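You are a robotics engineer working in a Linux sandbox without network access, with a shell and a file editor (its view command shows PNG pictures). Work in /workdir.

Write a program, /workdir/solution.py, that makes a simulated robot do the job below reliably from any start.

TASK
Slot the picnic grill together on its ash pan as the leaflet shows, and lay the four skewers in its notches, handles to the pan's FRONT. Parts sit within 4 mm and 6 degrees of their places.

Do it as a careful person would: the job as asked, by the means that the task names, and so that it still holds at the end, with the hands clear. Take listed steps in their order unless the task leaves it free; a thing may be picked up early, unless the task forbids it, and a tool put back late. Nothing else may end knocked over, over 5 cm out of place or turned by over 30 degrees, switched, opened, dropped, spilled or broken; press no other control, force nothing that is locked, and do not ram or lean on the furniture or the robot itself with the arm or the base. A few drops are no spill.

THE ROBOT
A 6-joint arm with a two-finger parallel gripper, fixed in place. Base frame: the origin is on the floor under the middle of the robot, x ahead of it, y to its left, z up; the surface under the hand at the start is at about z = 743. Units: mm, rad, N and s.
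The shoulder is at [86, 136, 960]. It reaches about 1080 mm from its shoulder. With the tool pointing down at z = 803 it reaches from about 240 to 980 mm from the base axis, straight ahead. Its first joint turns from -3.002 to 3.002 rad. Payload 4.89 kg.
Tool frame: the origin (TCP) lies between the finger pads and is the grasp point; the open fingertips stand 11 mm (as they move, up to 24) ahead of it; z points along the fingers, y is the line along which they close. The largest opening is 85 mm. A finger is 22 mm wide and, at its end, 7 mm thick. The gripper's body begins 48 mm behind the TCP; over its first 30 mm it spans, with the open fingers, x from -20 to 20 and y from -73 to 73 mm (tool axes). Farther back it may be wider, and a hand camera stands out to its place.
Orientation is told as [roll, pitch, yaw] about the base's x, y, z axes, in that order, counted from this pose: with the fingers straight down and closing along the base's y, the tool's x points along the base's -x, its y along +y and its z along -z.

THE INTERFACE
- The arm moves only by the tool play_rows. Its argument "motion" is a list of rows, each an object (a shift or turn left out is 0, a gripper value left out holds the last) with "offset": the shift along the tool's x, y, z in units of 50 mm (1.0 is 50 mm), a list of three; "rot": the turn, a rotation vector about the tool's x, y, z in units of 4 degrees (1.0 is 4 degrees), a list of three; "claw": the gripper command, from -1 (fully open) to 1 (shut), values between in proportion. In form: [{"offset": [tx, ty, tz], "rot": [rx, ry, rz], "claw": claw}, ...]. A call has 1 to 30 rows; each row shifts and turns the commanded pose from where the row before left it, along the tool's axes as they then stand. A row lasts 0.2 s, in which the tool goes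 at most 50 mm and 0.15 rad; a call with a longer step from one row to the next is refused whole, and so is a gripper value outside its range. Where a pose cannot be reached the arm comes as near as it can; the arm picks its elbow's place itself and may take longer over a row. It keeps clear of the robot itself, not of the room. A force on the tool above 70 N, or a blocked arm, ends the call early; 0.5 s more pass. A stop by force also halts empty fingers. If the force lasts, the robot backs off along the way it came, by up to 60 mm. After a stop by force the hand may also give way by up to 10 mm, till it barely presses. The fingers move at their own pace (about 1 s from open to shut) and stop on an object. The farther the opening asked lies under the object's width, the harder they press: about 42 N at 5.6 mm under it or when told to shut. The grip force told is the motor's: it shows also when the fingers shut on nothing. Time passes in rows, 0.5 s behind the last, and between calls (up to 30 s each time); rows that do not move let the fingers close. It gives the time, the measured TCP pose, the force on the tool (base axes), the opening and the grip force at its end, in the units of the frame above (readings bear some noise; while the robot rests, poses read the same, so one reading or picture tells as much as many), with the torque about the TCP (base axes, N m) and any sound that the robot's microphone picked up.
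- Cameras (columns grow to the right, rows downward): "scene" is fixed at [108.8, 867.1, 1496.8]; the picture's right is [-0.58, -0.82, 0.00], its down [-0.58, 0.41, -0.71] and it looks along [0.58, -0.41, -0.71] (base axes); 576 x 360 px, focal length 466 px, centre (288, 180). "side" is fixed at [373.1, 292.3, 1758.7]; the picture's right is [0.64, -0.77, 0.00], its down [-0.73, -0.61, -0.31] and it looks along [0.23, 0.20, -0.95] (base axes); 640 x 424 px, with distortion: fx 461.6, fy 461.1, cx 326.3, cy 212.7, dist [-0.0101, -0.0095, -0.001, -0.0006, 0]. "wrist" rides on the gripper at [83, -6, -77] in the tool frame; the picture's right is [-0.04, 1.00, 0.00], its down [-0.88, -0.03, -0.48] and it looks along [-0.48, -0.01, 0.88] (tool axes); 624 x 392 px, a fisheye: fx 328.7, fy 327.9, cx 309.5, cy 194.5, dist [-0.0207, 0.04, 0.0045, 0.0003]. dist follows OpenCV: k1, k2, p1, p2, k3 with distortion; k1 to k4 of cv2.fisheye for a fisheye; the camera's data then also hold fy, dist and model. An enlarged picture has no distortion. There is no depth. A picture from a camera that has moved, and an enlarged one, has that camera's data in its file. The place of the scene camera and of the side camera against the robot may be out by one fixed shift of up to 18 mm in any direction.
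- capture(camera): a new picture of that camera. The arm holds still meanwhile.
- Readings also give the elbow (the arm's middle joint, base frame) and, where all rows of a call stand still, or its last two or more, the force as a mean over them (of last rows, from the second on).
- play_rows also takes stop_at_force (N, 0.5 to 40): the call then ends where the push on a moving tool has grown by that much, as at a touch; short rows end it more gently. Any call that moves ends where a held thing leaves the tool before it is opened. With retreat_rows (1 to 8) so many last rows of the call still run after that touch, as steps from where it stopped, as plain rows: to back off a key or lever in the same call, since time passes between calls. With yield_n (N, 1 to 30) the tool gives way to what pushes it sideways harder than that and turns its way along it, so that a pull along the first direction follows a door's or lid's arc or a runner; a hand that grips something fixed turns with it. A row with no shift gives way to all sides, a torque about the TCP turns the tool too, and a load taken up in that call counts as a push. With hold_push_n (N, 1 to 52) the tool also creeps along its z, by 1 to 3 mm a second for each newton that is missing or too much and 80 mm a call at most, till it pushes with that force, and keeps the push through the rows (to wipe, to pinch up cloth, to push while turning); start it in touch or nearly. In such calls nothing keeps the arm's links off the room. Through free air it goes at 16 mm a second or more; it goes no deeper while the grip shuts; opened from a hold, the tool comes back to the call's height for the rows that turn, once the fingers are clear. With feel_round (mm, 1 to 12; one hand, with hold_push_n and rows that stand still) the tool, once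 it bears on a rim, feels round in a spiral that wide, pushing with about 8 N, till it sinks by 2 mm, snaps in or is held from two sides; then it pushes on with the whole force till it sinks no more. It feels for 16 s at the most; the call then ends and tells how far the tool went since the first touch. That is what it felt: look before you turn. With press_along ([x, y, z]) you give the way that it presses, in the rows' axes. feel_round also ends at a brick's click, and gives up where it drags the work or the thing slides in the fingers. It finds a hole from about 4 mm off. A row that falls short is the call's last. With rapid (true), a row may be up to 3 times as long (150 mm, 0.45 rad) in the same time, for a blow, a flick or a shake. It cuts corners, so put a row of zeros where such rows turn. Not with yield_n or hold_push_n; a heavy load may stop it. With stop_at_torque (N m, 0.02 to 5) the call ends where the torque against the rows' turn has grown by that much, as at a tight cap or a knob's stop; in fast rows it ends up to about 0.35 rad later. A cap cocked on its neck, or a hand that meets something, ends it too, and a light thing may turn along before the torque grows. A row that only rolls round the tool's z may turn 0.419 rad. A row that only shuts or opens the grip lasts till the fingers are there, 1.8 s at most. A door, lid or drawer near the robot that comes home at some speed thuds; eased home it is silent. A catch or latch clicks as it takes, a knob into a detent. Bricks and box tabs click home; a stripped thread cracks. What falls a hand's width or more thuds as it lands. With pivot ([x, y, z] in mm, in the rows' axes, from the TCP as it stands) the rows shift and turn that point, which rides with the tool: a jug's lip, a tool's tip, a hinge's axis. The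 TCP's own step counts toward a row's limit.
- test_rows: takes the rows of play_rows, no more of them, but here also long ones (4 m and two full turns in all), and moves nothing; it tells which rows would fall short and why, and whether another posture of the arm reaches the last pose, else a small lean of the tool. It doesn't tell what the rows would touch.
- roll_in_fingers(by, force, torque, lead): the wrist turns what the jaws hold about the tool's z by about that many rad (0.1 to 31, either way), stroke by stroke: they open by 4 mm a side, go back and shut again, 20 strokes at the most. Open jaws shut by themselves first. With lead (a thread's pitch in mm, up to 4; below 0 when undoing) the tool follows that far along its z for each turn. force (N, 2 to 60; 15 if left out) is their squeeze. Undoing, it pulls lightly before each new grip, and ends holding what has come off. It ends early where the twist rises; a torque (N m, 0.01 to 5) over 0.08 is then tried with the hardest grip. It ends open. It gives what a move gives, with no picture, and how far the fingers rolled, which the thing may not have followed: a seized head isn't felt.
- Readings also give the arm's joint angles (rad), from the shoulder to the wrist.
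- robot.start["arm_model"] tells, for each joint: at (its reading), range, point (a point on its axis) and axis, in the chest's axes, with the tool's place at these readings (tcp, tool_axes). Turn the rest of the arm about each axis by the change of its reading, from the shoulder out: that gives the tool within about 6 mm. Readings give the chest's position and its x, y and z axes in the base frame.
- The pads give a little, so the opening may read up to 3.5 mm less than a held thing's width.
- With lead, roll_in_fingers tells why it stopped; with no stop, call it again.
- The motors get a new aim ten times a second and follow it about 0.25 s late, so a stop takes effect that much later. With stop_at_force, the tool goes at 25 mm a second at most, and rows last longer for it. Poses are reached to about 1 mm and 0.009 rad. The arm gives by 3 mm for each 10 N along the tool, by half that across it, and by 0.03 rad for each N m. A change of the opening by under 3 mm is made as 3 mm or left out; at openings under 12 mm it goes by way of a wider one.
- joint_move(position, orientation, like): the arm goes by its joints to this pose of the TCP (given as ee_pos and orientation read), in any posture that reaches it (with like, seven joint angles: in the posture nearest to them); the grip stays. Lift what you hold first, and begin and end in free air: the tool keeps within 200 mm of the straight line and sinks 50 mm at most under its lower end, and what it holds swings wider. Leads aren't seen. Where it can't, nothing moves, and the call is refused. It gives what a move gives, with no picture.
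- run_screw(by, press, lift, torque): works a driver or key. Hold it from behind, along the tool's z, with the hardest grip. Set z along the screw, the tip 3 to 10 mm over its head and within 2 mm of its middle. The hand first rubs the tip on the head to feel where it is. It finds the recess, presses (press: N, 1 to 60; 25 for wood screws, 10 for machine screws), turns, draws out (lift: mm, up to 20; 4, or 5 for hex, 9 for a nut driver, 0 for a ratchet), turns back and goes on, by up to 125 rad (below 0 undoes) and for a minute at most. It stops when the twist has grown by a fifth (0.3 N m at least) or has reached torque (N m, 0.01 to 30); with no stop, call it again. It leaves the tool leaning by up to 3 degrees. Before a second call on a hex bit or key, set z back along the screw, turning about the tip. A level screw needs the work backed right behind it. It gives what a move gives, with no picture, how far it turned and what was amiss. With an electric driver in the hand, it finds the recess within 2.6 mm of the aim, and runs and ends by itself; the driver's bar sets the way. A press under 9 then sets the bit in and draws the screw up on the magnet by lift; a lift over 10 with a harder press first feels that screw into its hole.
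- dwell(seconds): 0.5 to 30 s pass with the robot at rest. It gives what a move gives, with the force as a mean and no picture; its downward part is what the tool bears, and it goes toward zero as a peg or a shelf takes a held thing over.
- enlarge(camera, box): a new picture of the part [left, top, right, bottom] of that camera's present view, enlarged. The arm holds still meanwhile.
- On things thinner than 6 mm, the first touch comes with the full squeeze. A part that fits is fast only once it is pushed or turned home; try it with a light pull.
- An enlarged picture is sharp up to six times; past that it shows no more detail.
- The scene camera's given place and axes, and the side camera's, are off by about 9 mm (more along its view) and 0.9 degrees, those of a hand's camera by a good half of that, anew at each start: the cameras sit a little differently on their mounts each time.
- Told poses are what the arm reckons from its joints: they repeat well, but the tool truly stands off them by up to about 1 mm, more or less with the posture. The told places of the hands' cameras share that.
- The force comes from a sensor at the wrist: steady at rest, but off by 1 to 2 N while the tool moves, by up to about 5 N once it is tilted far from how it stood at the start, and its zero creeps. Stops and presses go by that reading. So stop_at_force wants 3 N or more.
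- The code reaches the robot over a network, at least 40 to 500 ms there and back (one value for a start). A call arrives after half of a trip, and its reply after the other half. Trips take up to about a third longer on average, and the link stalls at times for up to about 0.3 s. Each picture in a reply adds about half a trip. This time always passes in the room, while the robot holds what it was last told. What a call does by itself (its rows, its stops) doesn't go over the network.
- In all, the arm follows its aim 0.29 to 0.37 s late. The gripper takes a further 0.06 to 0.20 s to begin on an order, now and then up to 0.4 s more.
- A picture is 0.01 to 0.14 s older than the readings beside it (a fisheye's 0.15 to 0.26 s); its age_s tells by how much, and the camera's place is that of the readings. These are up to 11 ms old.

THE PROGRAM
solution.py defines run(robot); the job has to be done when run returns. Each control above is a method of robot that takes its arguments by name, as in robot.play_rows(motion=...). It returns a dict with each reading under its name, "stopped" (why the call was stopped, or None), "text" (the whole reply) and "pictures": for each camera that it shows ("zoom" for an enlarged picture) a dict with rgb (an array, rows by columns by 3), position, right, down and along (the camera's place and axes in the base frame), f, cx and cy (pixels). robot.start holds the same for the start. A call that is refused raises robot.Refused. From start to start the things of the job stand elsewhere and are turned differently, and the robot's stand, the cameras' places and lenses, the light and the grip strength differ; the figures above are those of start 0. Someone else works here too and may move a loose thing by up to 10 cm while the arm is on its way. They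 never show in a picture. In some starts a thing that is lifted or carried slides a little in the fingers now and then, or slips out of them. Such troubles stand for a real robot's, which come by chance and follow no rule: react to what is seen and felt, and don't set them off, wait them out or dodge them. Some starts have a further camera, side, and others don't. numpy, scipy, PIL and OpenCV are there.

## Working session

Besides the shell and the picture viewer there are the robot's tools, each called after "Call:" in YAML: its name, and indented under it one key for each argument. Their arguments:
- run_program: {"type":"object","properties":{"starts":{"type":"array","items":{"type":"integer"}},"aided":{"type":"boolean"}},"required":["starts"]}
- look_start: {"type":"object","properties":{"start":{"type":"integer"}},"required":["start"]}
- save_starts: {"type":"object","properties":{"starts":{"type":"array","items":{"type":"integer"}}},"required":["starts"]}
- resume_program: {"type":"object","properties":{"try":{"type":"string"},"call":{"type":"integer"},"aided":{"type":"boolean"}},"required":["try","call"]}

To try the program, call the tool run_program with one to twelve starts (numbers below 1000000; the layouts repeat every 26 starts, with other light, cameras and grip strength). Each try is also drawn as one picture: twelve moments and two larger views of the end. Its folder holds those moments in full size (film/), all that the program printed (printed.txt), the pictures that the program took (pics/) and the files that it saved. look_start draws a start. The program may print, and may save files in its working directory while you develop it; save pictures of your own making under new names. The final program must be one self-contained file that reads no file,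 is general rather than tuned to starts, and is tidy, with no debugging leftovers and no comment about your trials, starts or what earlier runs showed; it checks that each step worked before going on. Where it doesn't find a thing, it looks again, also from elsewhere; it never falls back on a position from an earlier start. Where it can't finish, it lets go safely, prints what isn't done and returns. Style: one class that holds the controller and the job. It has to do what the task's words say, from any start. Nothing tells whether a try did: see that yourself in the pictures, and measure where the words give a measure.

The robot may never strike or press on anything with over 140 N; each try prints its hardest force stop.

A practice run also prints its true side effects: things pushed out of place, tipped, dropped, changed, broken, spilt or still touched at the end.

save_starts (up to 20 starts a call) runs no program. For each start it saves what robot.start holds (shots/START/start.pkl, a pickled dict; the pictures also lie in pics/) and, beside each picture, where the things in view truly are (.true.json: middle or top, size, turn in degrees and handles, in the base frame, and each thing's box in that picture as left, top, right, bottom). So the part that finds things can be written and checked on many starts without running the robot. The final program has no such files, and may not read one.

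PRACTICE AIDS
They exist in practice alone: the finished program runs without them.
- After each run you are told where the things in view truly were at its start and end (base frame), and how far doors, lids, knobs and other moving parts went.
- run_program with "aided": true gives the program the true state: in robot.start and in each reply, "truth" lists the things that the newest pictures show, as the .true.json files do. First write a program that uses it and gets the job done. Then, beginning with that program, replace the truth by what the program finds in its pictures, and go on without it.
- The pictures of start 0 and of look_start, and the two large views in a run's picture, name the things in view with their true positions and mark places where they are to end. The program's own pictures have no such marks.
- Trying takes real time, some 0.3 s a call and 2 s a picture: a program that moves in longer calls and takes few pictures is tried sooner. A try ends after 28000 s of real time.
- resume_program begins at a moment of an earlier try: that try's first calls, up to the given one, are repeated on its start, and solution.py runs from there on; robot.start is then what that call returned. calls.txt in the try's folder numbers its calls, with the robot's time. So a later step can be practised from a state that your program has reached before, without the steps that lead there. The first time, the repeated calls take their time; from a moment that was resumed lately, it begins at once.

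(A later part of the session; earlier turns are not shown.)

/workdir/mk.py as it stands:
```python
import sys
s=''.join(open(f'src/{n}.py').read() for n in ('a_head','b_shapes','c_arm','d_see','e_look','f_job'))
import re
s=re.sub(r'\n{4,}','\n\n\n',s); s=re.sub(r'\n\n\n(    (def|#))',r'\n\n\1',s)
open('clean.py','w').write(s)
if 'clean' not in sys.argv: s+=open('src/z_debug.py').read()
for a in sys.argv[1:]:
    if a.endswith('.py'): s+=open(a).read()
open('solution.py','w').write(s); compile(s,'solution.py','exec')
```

```bash
cd /workdir && for f in runs/01[0-9]_*/log.txt runs/02*/log.txt; do awk -v f=$f '/ take /{t=$0} /DROP/{t=t" DROP"} /left the tool/{split(t,a," "); n=split($0,b,"]"); print substr(f,6,12), a[1], a[3], a[4],a[6],a[7],a[8],a[9],a[10], "|", $1, b[n-1]}' $f; done | cut -c1-150; ls runs | wc -l
```

```text
014_start22/ 1084#289 skewer True 5.5 G[-21 -3 20] z[0.00 | 1094#292  [548.5, 263.9, 939.9
015_start26/ 212#88 end plate cost 3.1 G[10 0 98] | 236#93  [679.1, 556.9, 1000.2
015_start26/ 1587#417 grate True 0.2 G[0 0 29] z[0.00 | 1923#481  [705.8, 67.1, 890.7
015_start26/ 2322#669 skewer True 1.1 G[-89 0 20] z[0.00 | 2324#670  [531.7, 324.1, 804.1
015_start50/ 661#268 skewer True 2.0 G[-87 -6 19] z[0.00 | 667#270  [569.5, 127.5, 893.5
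016_start53/ 722#232 skewer True 0.2 G[-84 -2 13] z[0.00 | 727#234  [552.1, 219.2, 843.8
016_start59/ 437#149 side plate cost 0.2 G[0 0 44] | 443#151  [614.2, 561.2, 910.2
016_start59/ 837#314 skewer True 3.3 G[-119 0 19] z[0.30 | 859#326  [546.7, 207.1, 926.4
017_start73/ 225#91 end plate cost 0.2 G[0 0 93] | 239#95  [740.7, 72.8, 931.5
017_start73/ 287#119 end plate cost 0.1 G[0 0 93] | 292#121  [724.8, 73.9, 939.7
017_start73/ 409#173 side plate cost 0.8 G[-10 0 43] | 417#175  [807.5, 454.7, 937.1
018_start1/l 901#428 skewer True 0.2 G[-84 -2 13] z[0.00 | 916#433  [536.4, 386.7, 922.4
018_start22/ 164#62 end plate cost 0.5 G[0 0 95] | 215#89  [601.4, 483.6, 1006.1
018_start25/ 2021#686 skewer True 3.1 G[16 0 13] z[0.00 | 2033#690  [573.5, 16.8, 853.8
018_start4/l 180#64 end plate cost 1.5 G[0 0 108] | 220#82  [681.4, 423.0, 932.7
018_start4/l 731#322 side plate cost 1.0 G[0 0 61] | 758#336  [691.8, 592.0, 900.6
018_start4/l 1020#428 side plate cost 7.9 G[0 -11 37] | 1083#451  [689.9, 628.7, 767.4
018_start4/l 1157#478 side plate cost 11.9 G[0 -11 37] | 1220#501  [690.7, 630.7, 766.9
019_start1/l 674#270 end plate cost 5.6 G[0 0 125] | 702#280  [632.2, 483.4, 1024.0
019_start1/l 783#310 end plate cost 0.1 G[0 0 90] | 822#324  [626.8, 517.1, 924.2
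019_start1/l 1176#465 side plate cost 1.0 G[-10 0 49] | 1284#504  [582.6, 592.5, 765.5
019_start7/l 831#356 side plate cost 24.8 G[-0 10 33] | 894#379  [574.6, 320.4, 776.3
020_start6/l 384#161 side plate cost 0.2 G[0 0 40] | 400#167  [510.2, 561.0, 947.9
020_start6/l 580#225 side plate cost 11.2 G[-8 12 33] | 584#227  [425.3, 578.9, 787.6
021_start18/ 1072#430 end plate cost 10.8 G[0 -0 82] | 1083#434  [632.4, 530.8, 869.8
021_start7/l 293#137 end plate cost 9.7 G[0 -6 80] | 296#139  [619.5, 681.9, 797.2
101
```

```bash
cd /workdir && python3 mk.py clean && rm -rf src_ctx6a && cp -r src src_ctx6a && wc solution.py && awk 'length>130' solution.py | wc -l && grep -n -i -E "truth|pickle|open\(|DROP\b" solution.py | head
```

```text
 1383  9978 78541 solution.py
7
963:            poses = [self.tool @ frame(turn(Y * swing), -drop * self.tool[2, :3] * (X + Z)) @ inv(self.grip)
964:                     for swing, drop in product((0, -0.12, 0.12, -0.3, 0.3, -0.55, 0.55), (0, 9, 18))]
```

Call:
run_program:
  starts: [208,209,210,211,212,213,214,215]
  aided: false

```text
start 208: the program ran to its end; ended at 2161 s after 579 calls; force stops 0; side effects: none; picture: runs/023_start208/film.png
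truly, at the start (base frame, mm): steel ash pan middle [692.0, 452.0, 762.0], turned -81.0 degrees; black end plate middle [623.0, 859.0, 814.0], turned -173.0 degrees; red side plate middle [612.0, 725.0, 789.0], turned 162.0 degrees; black end plate middle [632.0, 791.0, 814.0], turned -173.0 degrees; red side plate middle [650.0, 654.0, 789.0], turned -173.0 degrees; fire grate middle [700.0, 69.0, 767.0], turned 5.0 degrees; flat skewer middle [637.0, 272.0, 748.0], turned -85.0 degrees; flat skewer middle [687.0, 212.0, 765.0], turned -85.0 degrees; flat skewer middle [690.0, 181.0, 765.0], turned -85.0 degrees; flat skewer middle [693.0, 149.0, 765.0], turned -85.0 degrees; skewer board middle [694.0, 134.0, 754.0], turned -85.0 degrees
truly, at the end (base frame, mm): steel ash pan middle [692.0, 452.0, 762.0], turned -81.0 degrees; black end plate middle [707.0, 350.0, 810.0], turned -172.0 degrees; red side plate middle [763.0, 462.0, 836.0], turned -81.0 degrees; black end plate middle [677.0, 554.0, 810.0], turned 9.0 degrees; red side plate middle [622.0, 441.0, 836.0], turned -81.0 degrees; fire grate middle [692.0, 451.0, 820.0], turned -81.0 degrees; flat skewer middle [658.0, 523.0, 864.0], turned -82.0 degrees; flat skewer middle [666.0, 474.0, 864.0], turned -81.0 degrees; flat skewer middle [673.0, 424.0, 864.0], turned -81.0 degrees; flat skewer middle [679.0, 374.0, 864.0], turned -81.0 degrees; picnic grill leaflet middle [986.0, 498.0, 875.0], turned -86.0 degrees; plate rack middle [636.0, 758.0, 760.0], turned -83.0 degrees
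The grill is built and the four skewers lie in its notches.

start 209: the program ran to its end; ended at 791 s after 364 calls; force stops 0; side effects: none; picture: runs/023_start209/film.png
truly, at the start (base frame, mm): steel ash pan middle [639.0, 414.0, 755.0], turned -84.0 degrees; black end plate middle [584.0, 855.0, 805.0], turned -1.0 degrees; red side plate middle [587.0, 736.0, 780.0], turned 19.0 degrees; black end plate middle [583.0, 791.0, 805.0], turned -1.0 degrees; red side plate middle [581.0, 666.0, 780.0], turned 179.0 degrees; fire grate middle [641.0, 50.0, 761.0], turned -178.0 degrees; flat skewer middle [635.0, 230.0, 762.0], turned -88.0 degrees; flat skewer middle [645.0, 199.0, 762.0], turned -89.0 degrees; flat skewer middle [637.0, 165.0, 762.0], turned -88.0 degrees; flat skewer middle [649.0, 138.0, 762.0], turned -89.0 degrees; skewer board middle [639.0, 117.0, 749.0], turned -88.0 degrees
truly, at the end (base frame, mm): steel ash pan middle [640.0, 414.0, 755.0], turned -84.0 degrees; black end plate middle [630.0, 510.0, 800.0], turned 6.0 degrees; red side plate middle [574.0, 408.0, 825.0], turned 96.0 degrees; black end plate middle [650.0, 318.0, 800.0], turned -174.0 degrees; red side plate middle [707.0, 421.0, 825.0], turned 96.0 degrees; fire grate middle [641.0, 413.0, 810.0], turned 96.0 degrees; flat skewer middle [616.0, 435.0, 851.0], turned -84.0 degrees; flat skewer middle [612.0, 482.0, 851.0], turned -85.0 degrees; flat skewer middle [626.0, 342.0, 851.0], turned -84.0 degrees; flat skewer middle [621.0, 389.0, 851.0], turned -84.0 degrees; picnic grill leaflet middle [976.0, 488.0, 870.0], turned -96.0 degrees; plate rack middle [582.0, 755.0, 753.0], turned -91.0 degrees; skewer board middle [639.0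, 117.0, 749.0], turned -88.0 degrees
The grill is built and the four skewers lie in its notches.

start 210: the program ran to its end; ended at 853 s after 374 calls; force stops 0; side effects: none; picture: runs/023_start210/film.png
truly, at the start (base frame, mm): steel ash pan middle [553.0, 339.0, 761.0], turned -84.0 degrees; black end plate middle [514.0, 738.0, 813.0], turned 4.0 degrees; red side plate middle [523.0, 609.0, 788.0], turned -176.0 degrees; black end plate middle [519.0, 672.0, 813.0], turned 4.0 degrees; red side plate middle [528.0, 543.0, 788.0], turned -176.0 degrees; fire grate middle [537.0, -42.0, 767.0], turned 174.0 degrees; flat skewer middle [557.0, 141.0, 767.0], turned -96.0 degrees; flat skewer middle [553.0, 108.0, 767.0], turned -96.0 degrees; flat skewer middle [550.0, 75.0, 767.0], turned -96.0 degrees; flat skewer middle [546.0, 42.0, 767.0], turned -96.0 degrees; skewer board middle [544.0, 26.0, 755.0], turned -96.0 degrees
truly, at the end (base frame, mm): steel ash pan middle [553.0, 339.0, 761.0], turned -83.0 degrees; black end plate middle [542.0, 439.0, 808.0], turned 7.0 degrees; red side plate middle [485.0, 331.0, 834.0], turned 97.0 degrees; black end plate middle [565.0, 240.0, 808.0], turned -173.0 degrees; red side plate middle [622.0, 347.0, 834.0], turned 97.0 degrees; fire grate middle [553.0, 339.0, 818.0], turned 97.0 degrees; flat skewer middle [522.0, 409.0, 861.0], turned -83.0 degrees; flat skewer middle [528.0, 360.0, 861.0], turned -83.0 degrees; flat skewer middle [540.0, 263.0, 861.0], turned -83.0 degrees; flat skewer middle [535.0, 312.0, 861.0], turned -84.0 degrees; plate rack middle [521.0, 645.0, 760.0], turned -86.0 degrees; picnic grill leaflet middle [889.0, 321.0, 876.0], turned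 -78.0 degrees; skewer board middle [544.0, 26.0, 755.0], turned -96.0 degrees
The grill is built and the four skewers lie in its notches.

start 211: the program ran to its end; ended at 863 s after 388 calls; force stops 0; side effects: none; picture: runs/023_start211/film.png
truly, at the start (base frame, mm): steel ash pan middle [673.0, 334.0, 755.0], turned -87.0 degrees; black end plate middle [651.0, 707.0, 803.0], turned -1.0 degrees; red side plate middle [650.0, 587.0, 779.0], turned -1.0 degrees; black end plate middle [651.0, 646.0, 803.0], turned -1.0 degrees; red side plate middle [650.0, 506.0, 779.0], turned 5.0 degrees; fire grate middle [685.0, -64.0, 761.0], turned -177.0 degrees; flat skewer middle [651.0, 173.0, 742.0], turned 91.0 degrees; flat skewer middle [670.0, 93.0, 762.0], turned -90.0 degrees; flat skewer middle [695.0, 62.0, 762.0], turned -85.0 degrees; flat skewer middle [693.0, 25.0, 762.0], turned -87.0 degrees
truly, at the end (base frame, mm): steel ash pan middle [623.0, 318.0, 755.0], turned -87.0 degrees; black end plate middle [618.0, 412.0, 798.0], turned 3.0 degrees; red side plate middle [559.0, 315.0, 822.0], turned 93.0 degrees; black end plate middle [629.0, 225.0, 798.0], turned -177.0 degrees; red side plate middle [688.0, 322.0, 822.0], turned 93.0 degrees; fire grate middle [623.0, 318.0, 808.0], turned -87.0 degrees; flat skewer middle [602.0, 339.0, 848.0], turned -87.0 degrees; flat skewer middle [600.0, 385.0, 848.0], turned -87.0 degrees; flat skewer middle [605.0, 293.0, 848.0], turned -87.0 degrees; flat skewer middle [607.0, 248.0, 848.0], turned -87.0 degrees; plate rack middle [651.0, 619.0, 753.0], turned -90.0 degrees; picnic grill leaflet middle [1005.0, 364.0, 870.0], turned -99.0 degrees; skewer board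 middle [693.0, 9.0, 749.0], turned -87.0 degrees
The grill is built and the four skewers lie in its notches.

start 212: the program ran to its end; ended at 2208 s after 590 calls; force stops 0; side effects: none; picture: runs/023_start212/film.png
truly, at the start (base frame, mm): steel ash pan middle [659.0, 313.0, 751.0], turned -101.0 degrees; black end plate middle [705.0, 727.0, 805.0], turned -5.0 degrees; red side plate middle [692.0, 593.0, 778.0], turned 175.0 degrees; black end plate middle [698.0, 659.0, 805.0], turned -5.0 degrees; red side plate middle [685.0, 524.0, 778.0], turned 175.0 degrees; fire grate middle [648.0, -62.0, 757.0], turned -4.0 degrees; flat skewer middle [662.0, 117.0, 755.0], turned -94.0 degrees; flat skewer middle [660.0, 85.0, 755.0], turned -94.0 degrees; flat skewer middle [682.0, 65.0, 755.0], turned 86.0 degrees; flat skewer middle [655.0, 19.0, 755.0], turned -94.0 degrees
truly, at the end (base frame, mm): steel ash pan middle [660.0, 313.0, 751.0], turned -101.0 degrees; black end plate middle [681.0, 416.0, 800.0], turned -12.0 degrees; red side plate middle [589.0, 327.0, 826.0], turned -102.0 degrees; black end plate middle [639.0, 211.0, 800.0], turned 169.0 degrees; red side plate middle [731.0, 299.0, 826.0], turned -102.0 degrees; fire grate middle [661.0, 314.0, 810.0], turned -102.0 degrees; flat skewer middle [643.0, 344.0, 855.0], turned -101.0 degrees; flat skewer middle [632.0, 293.0, 855.0], turned -102.0 degrees; flat skewer middle [624.0, 242.0, 855.0], turned -102.0 degrees; flat skewer middle [653.0, 393.0, 855.0], turned -101.0 degrees; plate rack middle [695.0, 630.0, 749.0], turned -95.0 degrees; picnic grill leaflet middle [1014.0, 263.0, 864.0], turned -91.0 degrees
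truly, parts that move: brown carton back wall turns from 90 (shut) to 0 (open) degrees: 178 at the start, 178 to 178 on the way, 178 at the end
The grill is built and the four skewers lie in its notches.

start 213: the program ran to its end; ended at 783 s after 337 calls; force stops 0; side effects: none; picture: runs/023_start213/film.png
truly, at the start (base frame, mm): steel ash pan middle [646.0, 274.0, 749.0], turned -82.0 degrees; black end plate middle [717.0, 685.0, 801.0], turned -15.0 degrees; red side plate middle [684.0, 561.0, 776.0], turned 165.0 degrees; black end plate middle [700.0, 622.0, 801.0], turned -15.0 degrees; red side plate middle [668.0, 497.0, 776.0], turned 165.0 degrees; fire grate middle [690.0, -115.0, 755.0], turned -157.0 degrees; flat skewer middle [645.0, 82.0, 755.0], turned -81.0 degrees; flat skewer middle [631.0, 42.0, 755.0], turned -76.0 degrees; flat skewer middle [662.0, 12.0, 755.0], turned -76.0 degrees; flat skewer middle [669.0, -19.0, 755.0], turned -76.0 degrees; skewer board middle [672.0, -32.0, 743.0], turned -77.0 degrees
truly, at the end (base frame, mm): steel ash pan middle [645.0, 274.0, 749.0], turned -81.0 degrees; black end plate middle [630.0, 373.0, 796.0], turned 9.0 degrees; red side plate middle [577.0, 264.0, 821.0], turned -81.0 degrees; black end plate middle [660.0, 176.0, 796.0], turned -171.0 degrees; red side plate middle [713.0, 285.0, 821.0], turned 99.0 degrees; fire grate middle [645.0, 274.0, 806.0], turned 99.0 degrees; flat skewer middle [612.0, 343.0, 849.0], turned -81.0 degrees; flat skewer middle [618.0, 295.0, 849.0], turned -81.0 degrees; flat skewer middle [625.0, 247.0, 849.0], turned -81.0 degrees; flat skewer middle [634.0, 200.0, 849.0], turned -81.0 degrees; plate rack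 middle [694.0, 596.0, 748.0], turned -105.0 degrees; picnic grill leaflet middle [999.0, 267.0, 864.0], turned -85.0 degrees
The grill is built and the four skewers lie in its notches.

start 214: the program ran to its end; ended at 749 s after 332 calls; force stops 0; side effects: none; picture: runs/023_start214/film.png
truly, at the start (base frame, mm): steel ash pan middle [556.0, 427.0, 764.0], turned -83.0 degrees; black end plate middle [503.0, 816.0, 813.0], turned 12.0 degrees; red side plate middle [529.0, 695.0, 789.0], turned 12.0 degrees; black end plate middle [516.0, 754.0, 813.0], turned 12.0 degrees; red side plate middle [543.0, 634.0, 789.0], turned -168.0 degrees; fire grate middle [562.0, 66.0, 770.0], turned -176.0 degrees; flat skewer middle [549.0, 249.0, 770.0], turned -85.0 degrees; flat skewer middle [552.0, 208.0, 770.0], turned -86.0 degrees; flat skewer middle [554.0, 177.0, 770.0], turned -86.0 degrees; flat skewer middle [556.0, 145.0, 770.0], turned -86.0 degrees; skewer board middle [558.0, 131.0, 758.0], turned -86.0 degrees
truly, at the end (base frame, mm): steel ash pan middle [557.0, 427.0, 764.0], turned -83.0 degrees; black end plate middle [546.0, 522.0, 809.0], turned 7.0 degrees; red side plate middle [492.0, 420.0, 833.0], turned -83.0 degrees; black end plate middle [569.0, 333.0, 809.0], turned -173.0 degrees; red side plate middle [623.0, 435.0, 833.0], turned -83.0 degrees; fire grate middle [558.0, 427.0, 818.0], turned 97.0 degrees; flat skewer middle [527.0, 493.0, 859.0], turned -83.0 degrees; flat skewer middle [538.0, 401.0, 859.0], turned -83.0 degrees; flat skewer middle [544.0, 355.0, 859.0], turned -83.0 degrees; flat skewer middle [532.0, 447.0, 859.0], turned -83.0 degrees; plate rack middle [522.0, 728.0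, 763.0], turned -78.0 degrees; picnic grill leaflet middle [888.0, 443.0, 879.0], turned -71.0 degrees; skewer board middle [558.0, 131.0, 758.0], turned -86.0 degrees
The grill is built and the four skewers lie in its notches.

start 215: the program ran to its end; ended at 785 s after 363 calls; force stops 0; side effects: none; picture: runs/023_start215/film.png
truly, at the start (base frame, mm): steel ash pan middle [682.0, 290.0, 756.0], turned -85.0 degrees; black end plate middle [585.0, 689.0, 808.0], turned 13.0 degrees; red side plate middle [615.0, 561.0, 782.0], turned 13.0 degrees; black end plate middle [601.0, 624.0, 808.0], turned 13.0 degrees; red side plate middle [631.0, 497.0, 782.0], turned 13.0 degrees; fire grate middle [686.0, -99.0, 762.0], turned -175.0 degrees; flat skewer middle [677.0, 130.0, 760.0], turned -101.0 degrees; flat skewer middle [686.0, 68.0, 762.0], turned -82.0 degrees; flat skewer middle [691.0, 32.0, 762.0], turned -82.0 degrees; flat skewer middle [696.0, -4.0, 762.0], turned -82.0 degrees; skewer board middle [698.0, -21.0, 749.0], turned -82.0 degrees
truly, at the end (base frame, mm): steel ash pan middle [683.0, 290.0, 756.0], turned -86.0 degrees; black end plate middle [675.0, 390.0, 803.0], turned 4.0 degrees; red side plate middle [614.0, 284.0, 829.0], turned 94.0 degrees; black end plate middle [691.0, 189.0, 803.0], turned -176.0 degrees; red side plate middle [752.0, 294.0, 829.0], turned 94.0 degrees; fire grate middle [683.0, 291.0, 813.0], turned 94.0 degrees; flat skewer middle [666.0, 215.0, 856.0], turned -86.0 degrees; flat skewer middle [661.0, 313.0, 856.0], turned -86.0 degrees; flat skewer middle [655.0, 362.0, 856.0], turned -85.0 degrees; flat skewer middle [663.0, 263.0, 856.0], turned -86.0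 degrees; picnic grill leaflet middle [996.0, 306.0, 870.0], turned -67.0 degrees; plate rack middle [607.0, 596.0, 754.0], turned -77.0 degrees
The grill is built and the four skewers lie in its notches.
```

```bash
cd /workdir && ls runs/023_start211 runs/023_start211/film; ls runs/023_start211/pics | wc -l; cat runs/023_start211/printed.txt | cut -c1-200; ls runs/023_start211/pics | sed -n '40,64p' | tr '\n' ' '; df -h /workdir | tail -1
```

```text
runs/023_start211:
calls.txt
film
film.png
pics
printed.txt
solution.py

runs/023_start211/film:
00_0s.png
01_25s.png
02_77s.png
03_110s.png
04_137s.png
05_200s.png
06_254s.png
07_363s.png
08_449s.png
09_560s.png
10_787s.png
11_863s.png
196
The grill is built and the four skewers lie in its notches.
052_zoom.png 056_zoom.json 056_zoom.png 060_zoom.json 060_zoom.png 061_zoom.json 061_zoom.png 062_zoom.json 062_zoom.png 063_zoom.json 063_zoom.png 064_zoom.json 064_zoom.png 065_zoom.json 065_zoom.png 068_zoom.json 068_zoom.png 070_zoom.json 070_zoom.png 099_zoom.json 099_zoom.png 102_zoom.json 102_zoom.png 121_zoom.json 121_zoom.png /dev/vda        252G   11G   71G  14% /
```

View /workdir/runs/023_start211/film.png

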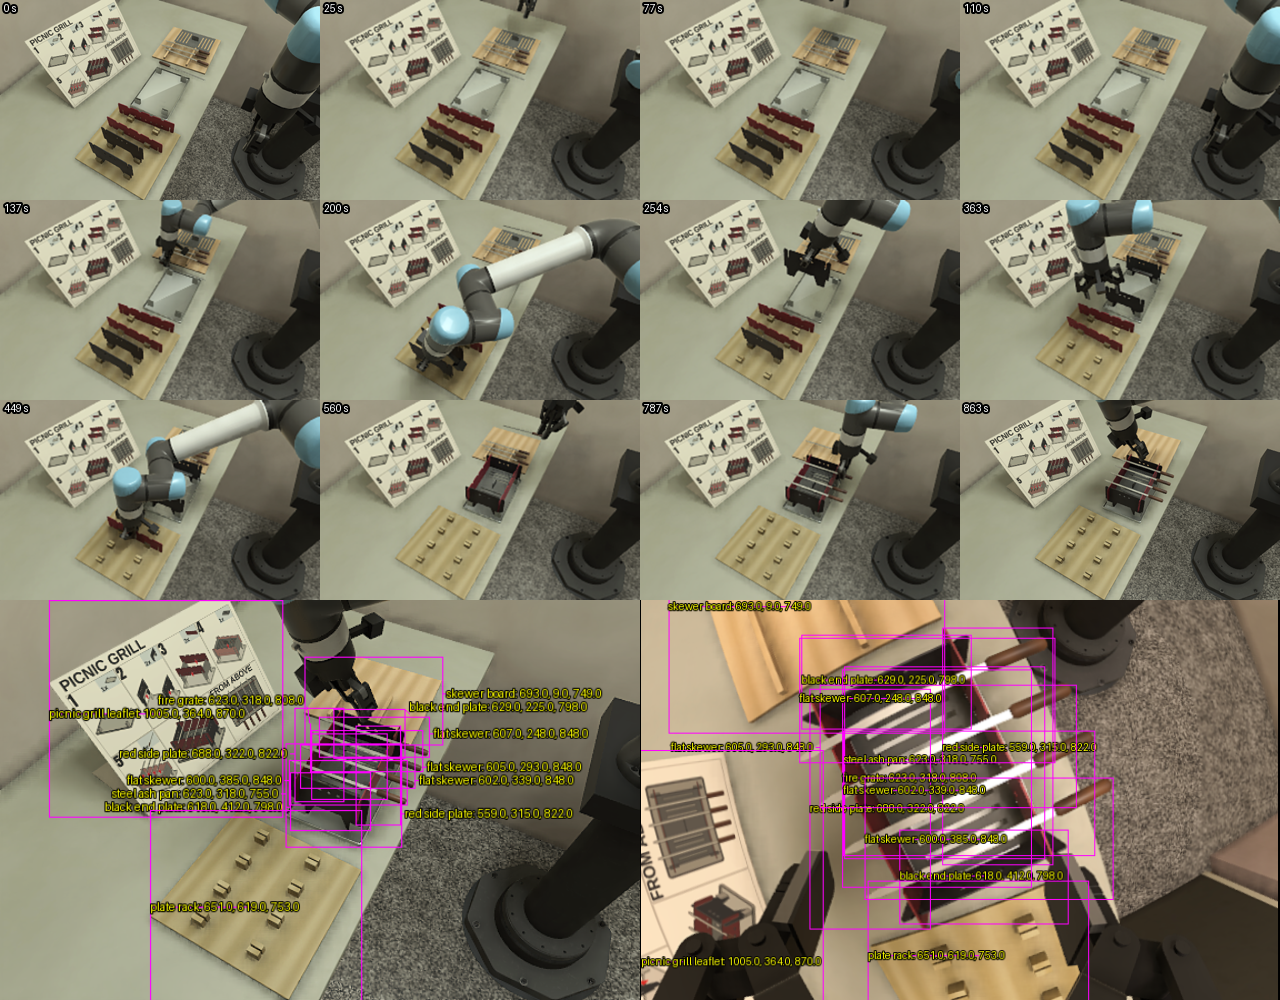

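```bash
cd /workdir && cat > chk.py <<'E'
# seat errors from the "truly, at the end" numbers: start, pan x y z yaw, then end side end side grate 4 skewers as x y z
import sys,numpy as np
EXP={'e':[(0,y,46) for y in(98.5,-98.5)],'s':[(x,0,71) for x in(68,-68)],'g':[(0,0,56)],'k':[(-22,y,98) for y in(72,24,-24,-72)]}
for l in sys.stdin:
    v=np.array(l.split(),float); o=v[1:4]; a=np.radians((v[4]+180)%180-90); P=(v[5:].reshape(-1,3)-o)@np.array([[np.cos(a),-np.sin(a),0],[np.sin(a),np.cos(a),0],[0,0,1]])
    Q=np.array([min(EXP[k],key=lambda q:np.linalg.norm(p-q)) for k,p in zip('esesgkkkk',P)]); s=(P*Q).sum()/(Q*Q).sum(); E=P-s*Q; n=np.linalg.norm(E,axis=1)
    print(int(v[0]),'seats',len({tuple(q) for q in Q}),'scale %.3f max %.1f'%(s,n.max()),'esesgkkkk'[n.argmax()],E[n.argmax()].round(1))
E
python3 chk.py <<'E'
208 692 452 762 -81 707 350 810 763 462 836 677 554 810 622 441 836 692 451 820 658 523 864 666 474 864 673 424 864 679 374 864
209 640 414 755 -84 630 510 800 574 408 825 650 318 800 707 421 825 641 413 810 616 435 851 612 482 851 626 342 851 621 389 851
210 553 339 761 -83 542 439 808 485 331 834 565 240 808 622 347 834 553 339 818 522 409 861 528 360 861 540 263 861 535 312 861
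211 623 318 755 -87 618 412 798 559 315 822 629 225 798 688 322 822 623 318 808 602 339 848 600 385 848 605 293 848 607 248 848
212 660 313 751 -101.4 681 416 800 589 327 826 639 211 800 731 299 826 661 314 810 643 344 855 632 293 855 624 242 855 653 393 855
213 645 274 749 -81 630 373 796 577 264 821 660 176 796 713 285 821 645 274 806 612 343 849 618 295 849 625 247 849 634 200 849
214 557 427 764 -83 546 522 809 492 420 833 569 333 809 623 435 833 558 427 818 527 493 859 538 401 859 544 355 859 532 447 859
215 683 290 756 -86 675 390 803 614 284 829 691 189 803 752 294 829 683 291 813 666 215 856 661 313 856 655 362 856 663 263 856
E
python3 mk.py
```

```text
208 seats 9 scale 1.044 max 2.1 k [-2.1  0.1 -0.3]
209 seats 9 scale 0.980 max 1.4 g [ 0.9 -1.1  0.1]
210 seats 9 scale 1.019 max 1.3 e [1.3 0.2 0.1]
211 seats 9 scale 0.948 max 2.0 k [ 1.6 -1.3  0.1]
212 seats 9 scale 1.061 max 2.1 k [ 2.1 -0.3 -0. ]
213 seats 9 scale 1.016 max 1.9 k [-1.6  0.8  0.5]
214 seats 9 scale 0.969 max 1.1 s [0.6 1.  0.2]
215 seats 9 scale 1.022 max 2.1 k [ 2.1 -0.  -0.1]
```

Call:
run_program:
  starts: [216,217,218,219,220,221,222,223]
  aided: true

```text
start 216: the program ran to its end; ended at 782 s after 340 calls; force stops 0; side effects: none; picture: runs/024_start216/film.png
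truly, at the start (base frame, mm): steel ash pan middle [567.0, 318.0, 750.0], turned -80.0 degrees; black end plate middle [576.0, 722.0, 801.0], turned -6.0 degrees; red side plate middle [562.0, 596.0, 776.0], turned 174.0 degrees; black end plate middle [569.0, 658.0, 801.0], turned -6.0 degrees; red side plate middle [538.0, 539.0, 776.0], turned 157.0 degrees; fire grate middle [624.0, -79.0, 757.0], turned -179.0 degrees; flat skewer middle [592.0, 116.0, 758.0], turned -92.0 degrees; flat skewer middle [608.0, 72.0, 758.0], turned -87.0 degrees; flat skewer middle [610.0, 38.0, 758.0], turned -87.0 degrees; flat skewer middle [609.0, 12.0, 758.0], turned -86.0 degrees; plate rack middle [566.0, 631.0, 749.0], turned -96.0 degrees
truly, at the end (base frame, mm): steel ash pan middle [566.0, 318.0, 750.0], turned -80.0 degrees; black end plate middle [548.0, 414.0, 796.0], turned 10.0 degrees; red side plate middle [632.0, 330.0, 821.0], turned -80.0 degrees; black end plate middle [583.0, 221.0, 796.0], turned -170.0 degrees; red side plate middle [499.0, 306.0, 821.0], turned -80.0 degrees; fire grate middle [566.0, 316.0, 806.0], turned 101.0 degrees; flat skewer middle [531.0, 384.0, 848.0], turned -79.0 degrees; flat skewer middle [541.0, 337.0, 848.0], turned -80.0 degrees; flat skewer middle [557.0, 244.0, 848.0], turned -79.0 degrees; flat skewer middle [549.0, 290.0, 848.0], turned -80.0 degrees; picnic grill leaflet middle [898.0, 341.0, 865.0], turned -90.0 degrees; plate rack middle [566.0, 631.0, 749.0], turned -96.0 degrees
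The grill is built and the four skewers lie in its notches.

start 217: the program ran to its end; ended at 721 s after 332 calls; force stops 0; side effects: none; picture: runs/024_start217/film.png
truly, at the start (base frame, mm): steel ash pan middle [627.0, 190.0, 764.0], turned -81.0 degrees; black end plate middle [652.0, 606.0, 813.0], turned 0.0 degrees; red side plate middle [652.0, 484.0, 789.0], turned -165.0 degrees; black end plate middle [652.0, 544.0, 813.0], turned 0.0 degrees; red side plate middle [652.0, 421.0, 789.0], turned 180.0 degrees; fire grate middle [593.0, -186.0, 770.0], turned 177.0 degrees; flat skewer middle [608.0, 8.0, 770.0], turned -93.0 degrees; flat skewer middle [596.0, -32.0, 770.0], turned -99.0 degrees; flat skewer middle [604.0, -64.0, 770.0], turned -93.0 degrees; flat skewer middle [603.0, -94.0, 770.0], turned -89.0 degrees; skewer board middle [601.0, -116.0, 758.0], turned -93.0 degrees
truly, at the end (base frame, mm): steel ash pan middle [627.0, 190.0, 764.0], turned -81.0 degrees; black end plate middle [612.0, 283.0, 808.0], turned 9.0 degrees; red side plate middle [692.0, 200.0, 832.0], turned 99.0 degrees; black end plate middle [642.0, 97.0, 808.0], turned -171.0 degrees; red side plate middle [562.0, 180.0, 832.0], turned -81.0 degrees; fire grate middle [626.0, 191.0, 818.0], turned 100.0 degrees; flat skewer middle [618.0, 118.0, 858.0], turned -81.0 degrees; flat skewer middle [610.0, 163.0, 858.0], turned -81.0 degrees; flat skewer middle [603.0, 209.0, 858.0], turned -80.0 degrees; flat skewer middle [595.0, 255.0, 858.0], turned -80.0 degrees; plate rack middle [652.0, 517.0, 762.0], turned -90.0 degrees; picnic grill leaflet middle [958.0, 151.0, 879.0], turned -112.0 degrees; skewer board middle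 [601.0, -116.0, 758.0], turned -93.0 degrees
The grill is built and the four skewers lie in its notches.

start 218: the program ran to its end; ended at 900 s after 378 calls; force stops 0; side effects: none; picture: runs/024_start218/film.png
truly, at the start (base frame, mm): steel ash pan middle [586.0, 283.0, 759.0], turned -81.0 degrees; black end plate middle [603.0, 683.0, 809.0], turned -5.0 degrees; red side plate middle [593.0, 559.0, 785.0], turned 175.0 degrees; black end plate middle [598.0, 619.0, 809.0], turned -5.0 degrees; red side plate middle [579.0, 522.0, 785.0], turned 166.0 degrees; fire grate middle [646.0, -74.0, 766.0], turned -174.0 degrees; flat skewer middle [628.0, 100.0, 767.0], turned -84.0 degrees; flat skewer middle [632.0, 68.0, 767.0], turned -84.0 degrees; flat skewer middle [635.0, 37.0, 767.0], turned -84.0 degrees; flat skewer middle [638.0, 6.0, 767.0], turned -84.0 degrees; skewer board middle [640.0, -9.0, 754.0], turned -84.0 degrees
truly, at the end (base frame, mm): steel ash pan middle [586.0, 283.0, 759.0], turned -81.0 degrees; black end plate middle [570.0, 378.0, 804.0], turned 9.0 degrees; red side plate middle [520.0, 273.0, 829.0], turned -81.0 degrees; black end plate middle [602.0, 188.0, 804.0], turned -171.0 degrees; red side plate middle [652.0, 294.0, 829.0], turned -81.0 degrees; fire grate middle [586.0, 283.0, 814.0], turned 99.0 degrees; flat skewer middle [553.0, 349.0, 855.0], turned -81.0 degrees; flat skewer middle [570.0, 257.0, 855.0], turned -81.0 degrees; flat skewer middle [575.0, 210.0, 855.0], turned -81.0 degrees; flat skewer middle [562.0, 303.0, 855.0], turned -81.0 degrees; picnic grill leaflet middle [915.0, 275.0, 874.0], turned -86.0 degrees; plate rack middle [596.0, 593.0, 758.0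], turned -95.0 degrees; skewer board middle [640.0, -9.0, 754.0], turned -84.0 degrees
The grill is built and the four skewers lie in its notches.

start 219: the program ran to its end; ended at 760 s after 283 calls; force stops 0; side effects: none; picture: runs/024_start219/film.png
truly, at the start (base frame, mm): steel ash pan middle [683.0, 264.0, 751.0], turned -90.0 degrees; black end plate middle [685.0, 657.0, 800.0], turned -178.0 degrees; red side plate middle [689.0, 539.0, 776.0], turned 174.0 degrees; black end plate middle [696.0, 599.0, 800.0], turned -6.0 degrees; red side plate middle [682.0, 477.0, 776.0], turned 174.0 degrees; fire grate middle [693.0, -122.0, 757.0], turned 179.0 degrees; flat skewer middle [674.0, 57.0, 758.0], turned -90.0 degrees; flat skewer middle [695.0, 25.0, 758.0], turned -91.0 degrees; flat skewer middle [695.0, -7.0, 758.0], turned -91.0 degrees; flat skewer middle [694.0, -40.0, 758.0], turned -91.0 degrees
truly, at the end (base frame, mm): steel ash pan middle [682.0, 264.0, 751.0], turned -91.0 degrees; black end plate middle [683.0, 359.0, 796.0], turned 0.0 degrees; red side plate middle [689.0, 539.0, 776.0], turned 174.0 degrees; black end plate middle [800.0, 355.0, 741.0], turned 92.0 degrees; red side plate middle [682.0, 477.0, 776.0], turned 174.0 degrees; fire grate middle [693.0, -122.0, 757.0], turned 179.0 degrees; flat skewer middle [674.0, 57.0, 758.0], turned -90.0 degrees; flat skewer middle [695.0, 25.0, 758.0], turned -91.0 degrees; flat skewer middle [695.0, -7.0, 758.0], turned -91.0 degrees; flat skewer middle [694.0, -40.0, 758.0], turned -91.0 degrees; picnic grill leaflet middle [974.0, 302.0, 867.0], turned -88.0 degrees; plate rack middle [693.0, 573.0, 750.0], turned -96.0 degrees
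Not done: end plate, side plate, grate, skewer; 1 end plate(s) couldn't be seated.

start 220: the program ran to its end; ended at 718 s after 324 calls; force stops 0; side effects: none; picture: runs/024_start220/film.png
truly, at the start (base frame, mm): steel ash pan middle [621.0, 312.0, 764.0], turned -83.0 degrees; black end plate middle [628.0, 730.0, 817.0], turned 178.0 degrees; red side plate middle [639.0, 583.0, 791.0], turned 160.0 degrees; black end plate middle [609.0, 673.0, 817.0], turned -162.0 degrees; red side plate middle [621.0, 523.0, 791.0], turned 178.0 degrees; fire grate middle [656.0, -95.0, 770.0], turned -168.0 degrees; flat skewer middle [615.0, 102.0, 770.0], turned -78.0 degrees; flat skewer middle [623.0, 67.0, 770.0], turned -78.0 degrees; flat skewer middle [626.0, 33.0, 770.0], turned -81.0 degrees; flat skewer middle [637.0, -5.0, 770.0], turned -78.0 degrees; plate rack middle [624.0, 628.0, 763.0], turned -92.0 degrees
truly, at the end (base frame, mm): steel ash pan middle [621.0, 312.0, 764.0], turned -83.0 degrees; black end plate middle [607.0, 413.0, 812.0], turned 8.0 degrees; red side plate middle [551.0, 302.0, 838.0], turned 98.0 degrees; black end plate middle [635.0, 210.0, 812.0], turned -172.0 degrees; red side plate middle [691.0, 321.0, 838.0], turned -83.0 degrees; fire grate middle [621.0, 313.0, 823.0], turned -82.0 degrees; flat skewer middle [595.0, 333.0, 866.0], turned -83.0 degrees; flat skewer middle [602.0, 284.0, 866.0], turned -82.0 degrees; flat skewer middle [608.0, 234.0, 866.0], turned -82.0 degrees; flat skewer middle [587.0, 383.0, 866.0], turned -82.0 degrees; plate rack middle [624.0, 628.0, 763.0], turned -92.0 degrees; picnic grill leaflet middle [991.0, 324.0, 878.0], turned -92.0 degrees
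The grill is built and the four skewers lie in its notches.

start 221: the program ran to its end; ended at 847 s after 347 calls; force stops 0; side effects: none; picture: runs/024_start221/film.png
truly, at the start (base frame, mm): steel ash pan middle [590.0, 358.0, 748.0], turned -82.0 degrees; black end plate middle [532.0, 751.0, 800.0], turned 13.0 degrees; red side plate middle [562.0, 626.0, 775.0], turned -6.0 degrees; black end plate middle [547.0, 687.0, 800.0], turned 13.0 degrees; red side plate middle [577.0, 562.0, 775.0], turned -167.0 degrees; fire grate middle [579.0, -43.0, 754.0], turned 170.0 degrees; flat skewer middle [609.0, 134.0, 753.0], turned -100.0 degrees; flat skewer middle [611.0, 102.0, 753.0], turned -99.0 degrees; flat skewer middle [604.0, 66.0, 753.0], turned -104.0 degrees; flat skewer middle [593.0, 38.0, 753.0], turned -100.0 degrees; plate rack middle [554.0, 660.0, 747.0], turned -77.0 degrees
truly, at the end (base frame, mm): steel ash pan middle [590.0, 357.0, 748.0], turned -82.0 degrees; black end plate middle [576.0, 456.0, 795.0], turned 8.0 degrees; red side plate middle [658.0, 367.0, 820.0], turned 98.0 degrees; black end plate middle [603.0, 259.0, 795.0], turned -172.0 degrees; red side plate middle [522.0, 348.0, 820.0], turned -82.0 degrees; fire grate middle [590.0, 356.0, 805.0], turned -82.0 degrees; flat skewer middle [565.0, 378.0, 847.0], turned -82.0 degrees; flat skewer middle [571.0, 330.0, 847.0], turned -81.0 degrees; flat skewer middle [577.0, 282.0, 847.0], turned -82.0 degrees; flat skewer middle [557.0, 425.0, 847.0], turned -82.0 degrees; picnic grill leaflet middle [901.0, 395.0, 863.0], turned -76.0 degrees; plate rack middle [554.0, 660.0, 747.0], turned -77.0 degrees
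The grill is built and the four skewers lie in its notches.

start 222: the program ran to its end; ended at 919 s after 413 calls; force stops 0; side effects: none; picture: runs/024_start222/film.png
truly, at the start (base frame, mm): steel ash pan middle [696.0, 329.0, 760.0], turned -82.0 degrees; black end plate middle [741.0, 752.0, 812.0], turned -14.0 degrees; red side plate middle [710.0, 624.0, 786.0], turned 166.0 degrees; black end plate middle [725.0, 687.0, 812.0], turned -14.0 degrees; red side plate middle [694.0, 559.0, 786.0], turned 166.0 degrees; fire grate middle [696.0, -40.0, 765.0], turned -180.0 degrees; flat skewer middle [695.0, 142.0, 764.0], turned -90.0 degrees; flat skewer middle [695.0, 110.0, 764.0], turned -90.0 degrees; flat skewer middle [708.0, 80.0, 764.0], turned -88.0 degrees; flat skewer middle [710.0, 44.0, 764.0], turned -91.0 degrees; skewer board middle [696.0, 28.0, 752.0], turned -90.0 degrees
truly, at the end (base frame, mm): steel ash pan middle [695.0, 321.0, 760.0], turned -82.0 degrees; black end plate middle [680.0, 421.0, 807.0], turned 8.0 degrees; red side plate middle [625.0, 311.0, 833.0], turned 98.0 degrees; black end plate middle [709.0, 220.0, 807.0], turned -172.0 degrees; red side plate middle [764.0, 330.0, 833.0], turned -82.0 degrees; fire grate middle [695.0, 322.0, 817.0], turned 98.0 degrees; flat skewer middle [683.0, 245.0, 860.0], turned -82.0 degrees; flat skewer middle [669.0, 342.0, 860.0], turned -82.0 degrees; flat skewer middle [676.0, 293.0, 860.0], turned -82.0 degrees; flat skewer middle [662.0, 391.0, 860.0], turned -82.0 degrees; plate rack middle [709.0, 633.0, 758.0], turned -103.0 degrees; picnic grill leaflet middle [1034.0, 363.0, 874.0], turned -102.0 degrees; skewer board middle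 [696.0, 28.0, 752.0], turned -90.0 degrees
The grill is built and the four skewers lie in its notches.

start 223: the program ran to its end; ended at 1453 s after 530 calls; force stops 0; side effects: mg left was pushed out of place; picture: runs/024_start223/film.png
truly, at the start (base frame, mm): steel ash pan middle [697.0, 257.0, 764.0], turned -96.0 degrees; black end plate middle [676.0, 686.0, 817.0], turned -7.0 degrees; red side plate middle [658.0, 553.0, 791.0], turned 173.0 degrees; black end plate middle [667.0, 618.0, 817.0], turned -7.0 degrees; red side plate middle [650.0, 485.0, 791.0], turned 173.0 degrees; fire grate middle [649.0, -134.0, 770.0], turned 178.0 degrees; flat skewer middle [643.0, 65.0, 770.0], turned -101.0 degrees; flat skewer middle [654.0, 25.0, 770.0], turned -92.0 degrees; flat skewer middle [637.0, -9.0, 770.0], turned -96.0 degrees; flat skewer middle [652.0, -45.0, 770.0], turned -92.0 degrees; skewer board middle [651.0, -62.0, 757.0], turned -92.0 degrees
truly, at the end (base frame, mm): steel ash pan middle [737.0, 370.0, 764.0], turned -94.0 degrees; black end plate middle [745.0, 474.0, 812.0], turned -4.0 degrees; red side plate middle [666.0, 377.0, 839.0], turned 86.0 degrees; black end plate middle [729.0, 267.0, 812.0], turned 176.0 degrees; red side plate middle [809.0, 365.0, 839.0], turned 86.0 degrees; fire grate middle [737.0, 369.0, 823.0], turned 86.0 degrees; flat skewer middle [720.0, 448.0, 867.0], turned -94.0 degrees; flat skewer middle [715.0, 397.0, 867.0], turned -95.0 degrees; flat skewer middle [711.0, 347.0, 867.0], turned -94.0 degrees; flat skewer middle [708.0, 297.0, 867.0], turned -94.0 degrees; picnic grill leaflet middle [998.0, 228.0, 877.0], turned -96.0 degrees; plate rack middle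 [662.0, 724.0, 762.0], turned -95.0 degrees
The grill is built and the four skewers lie in its notches.
```

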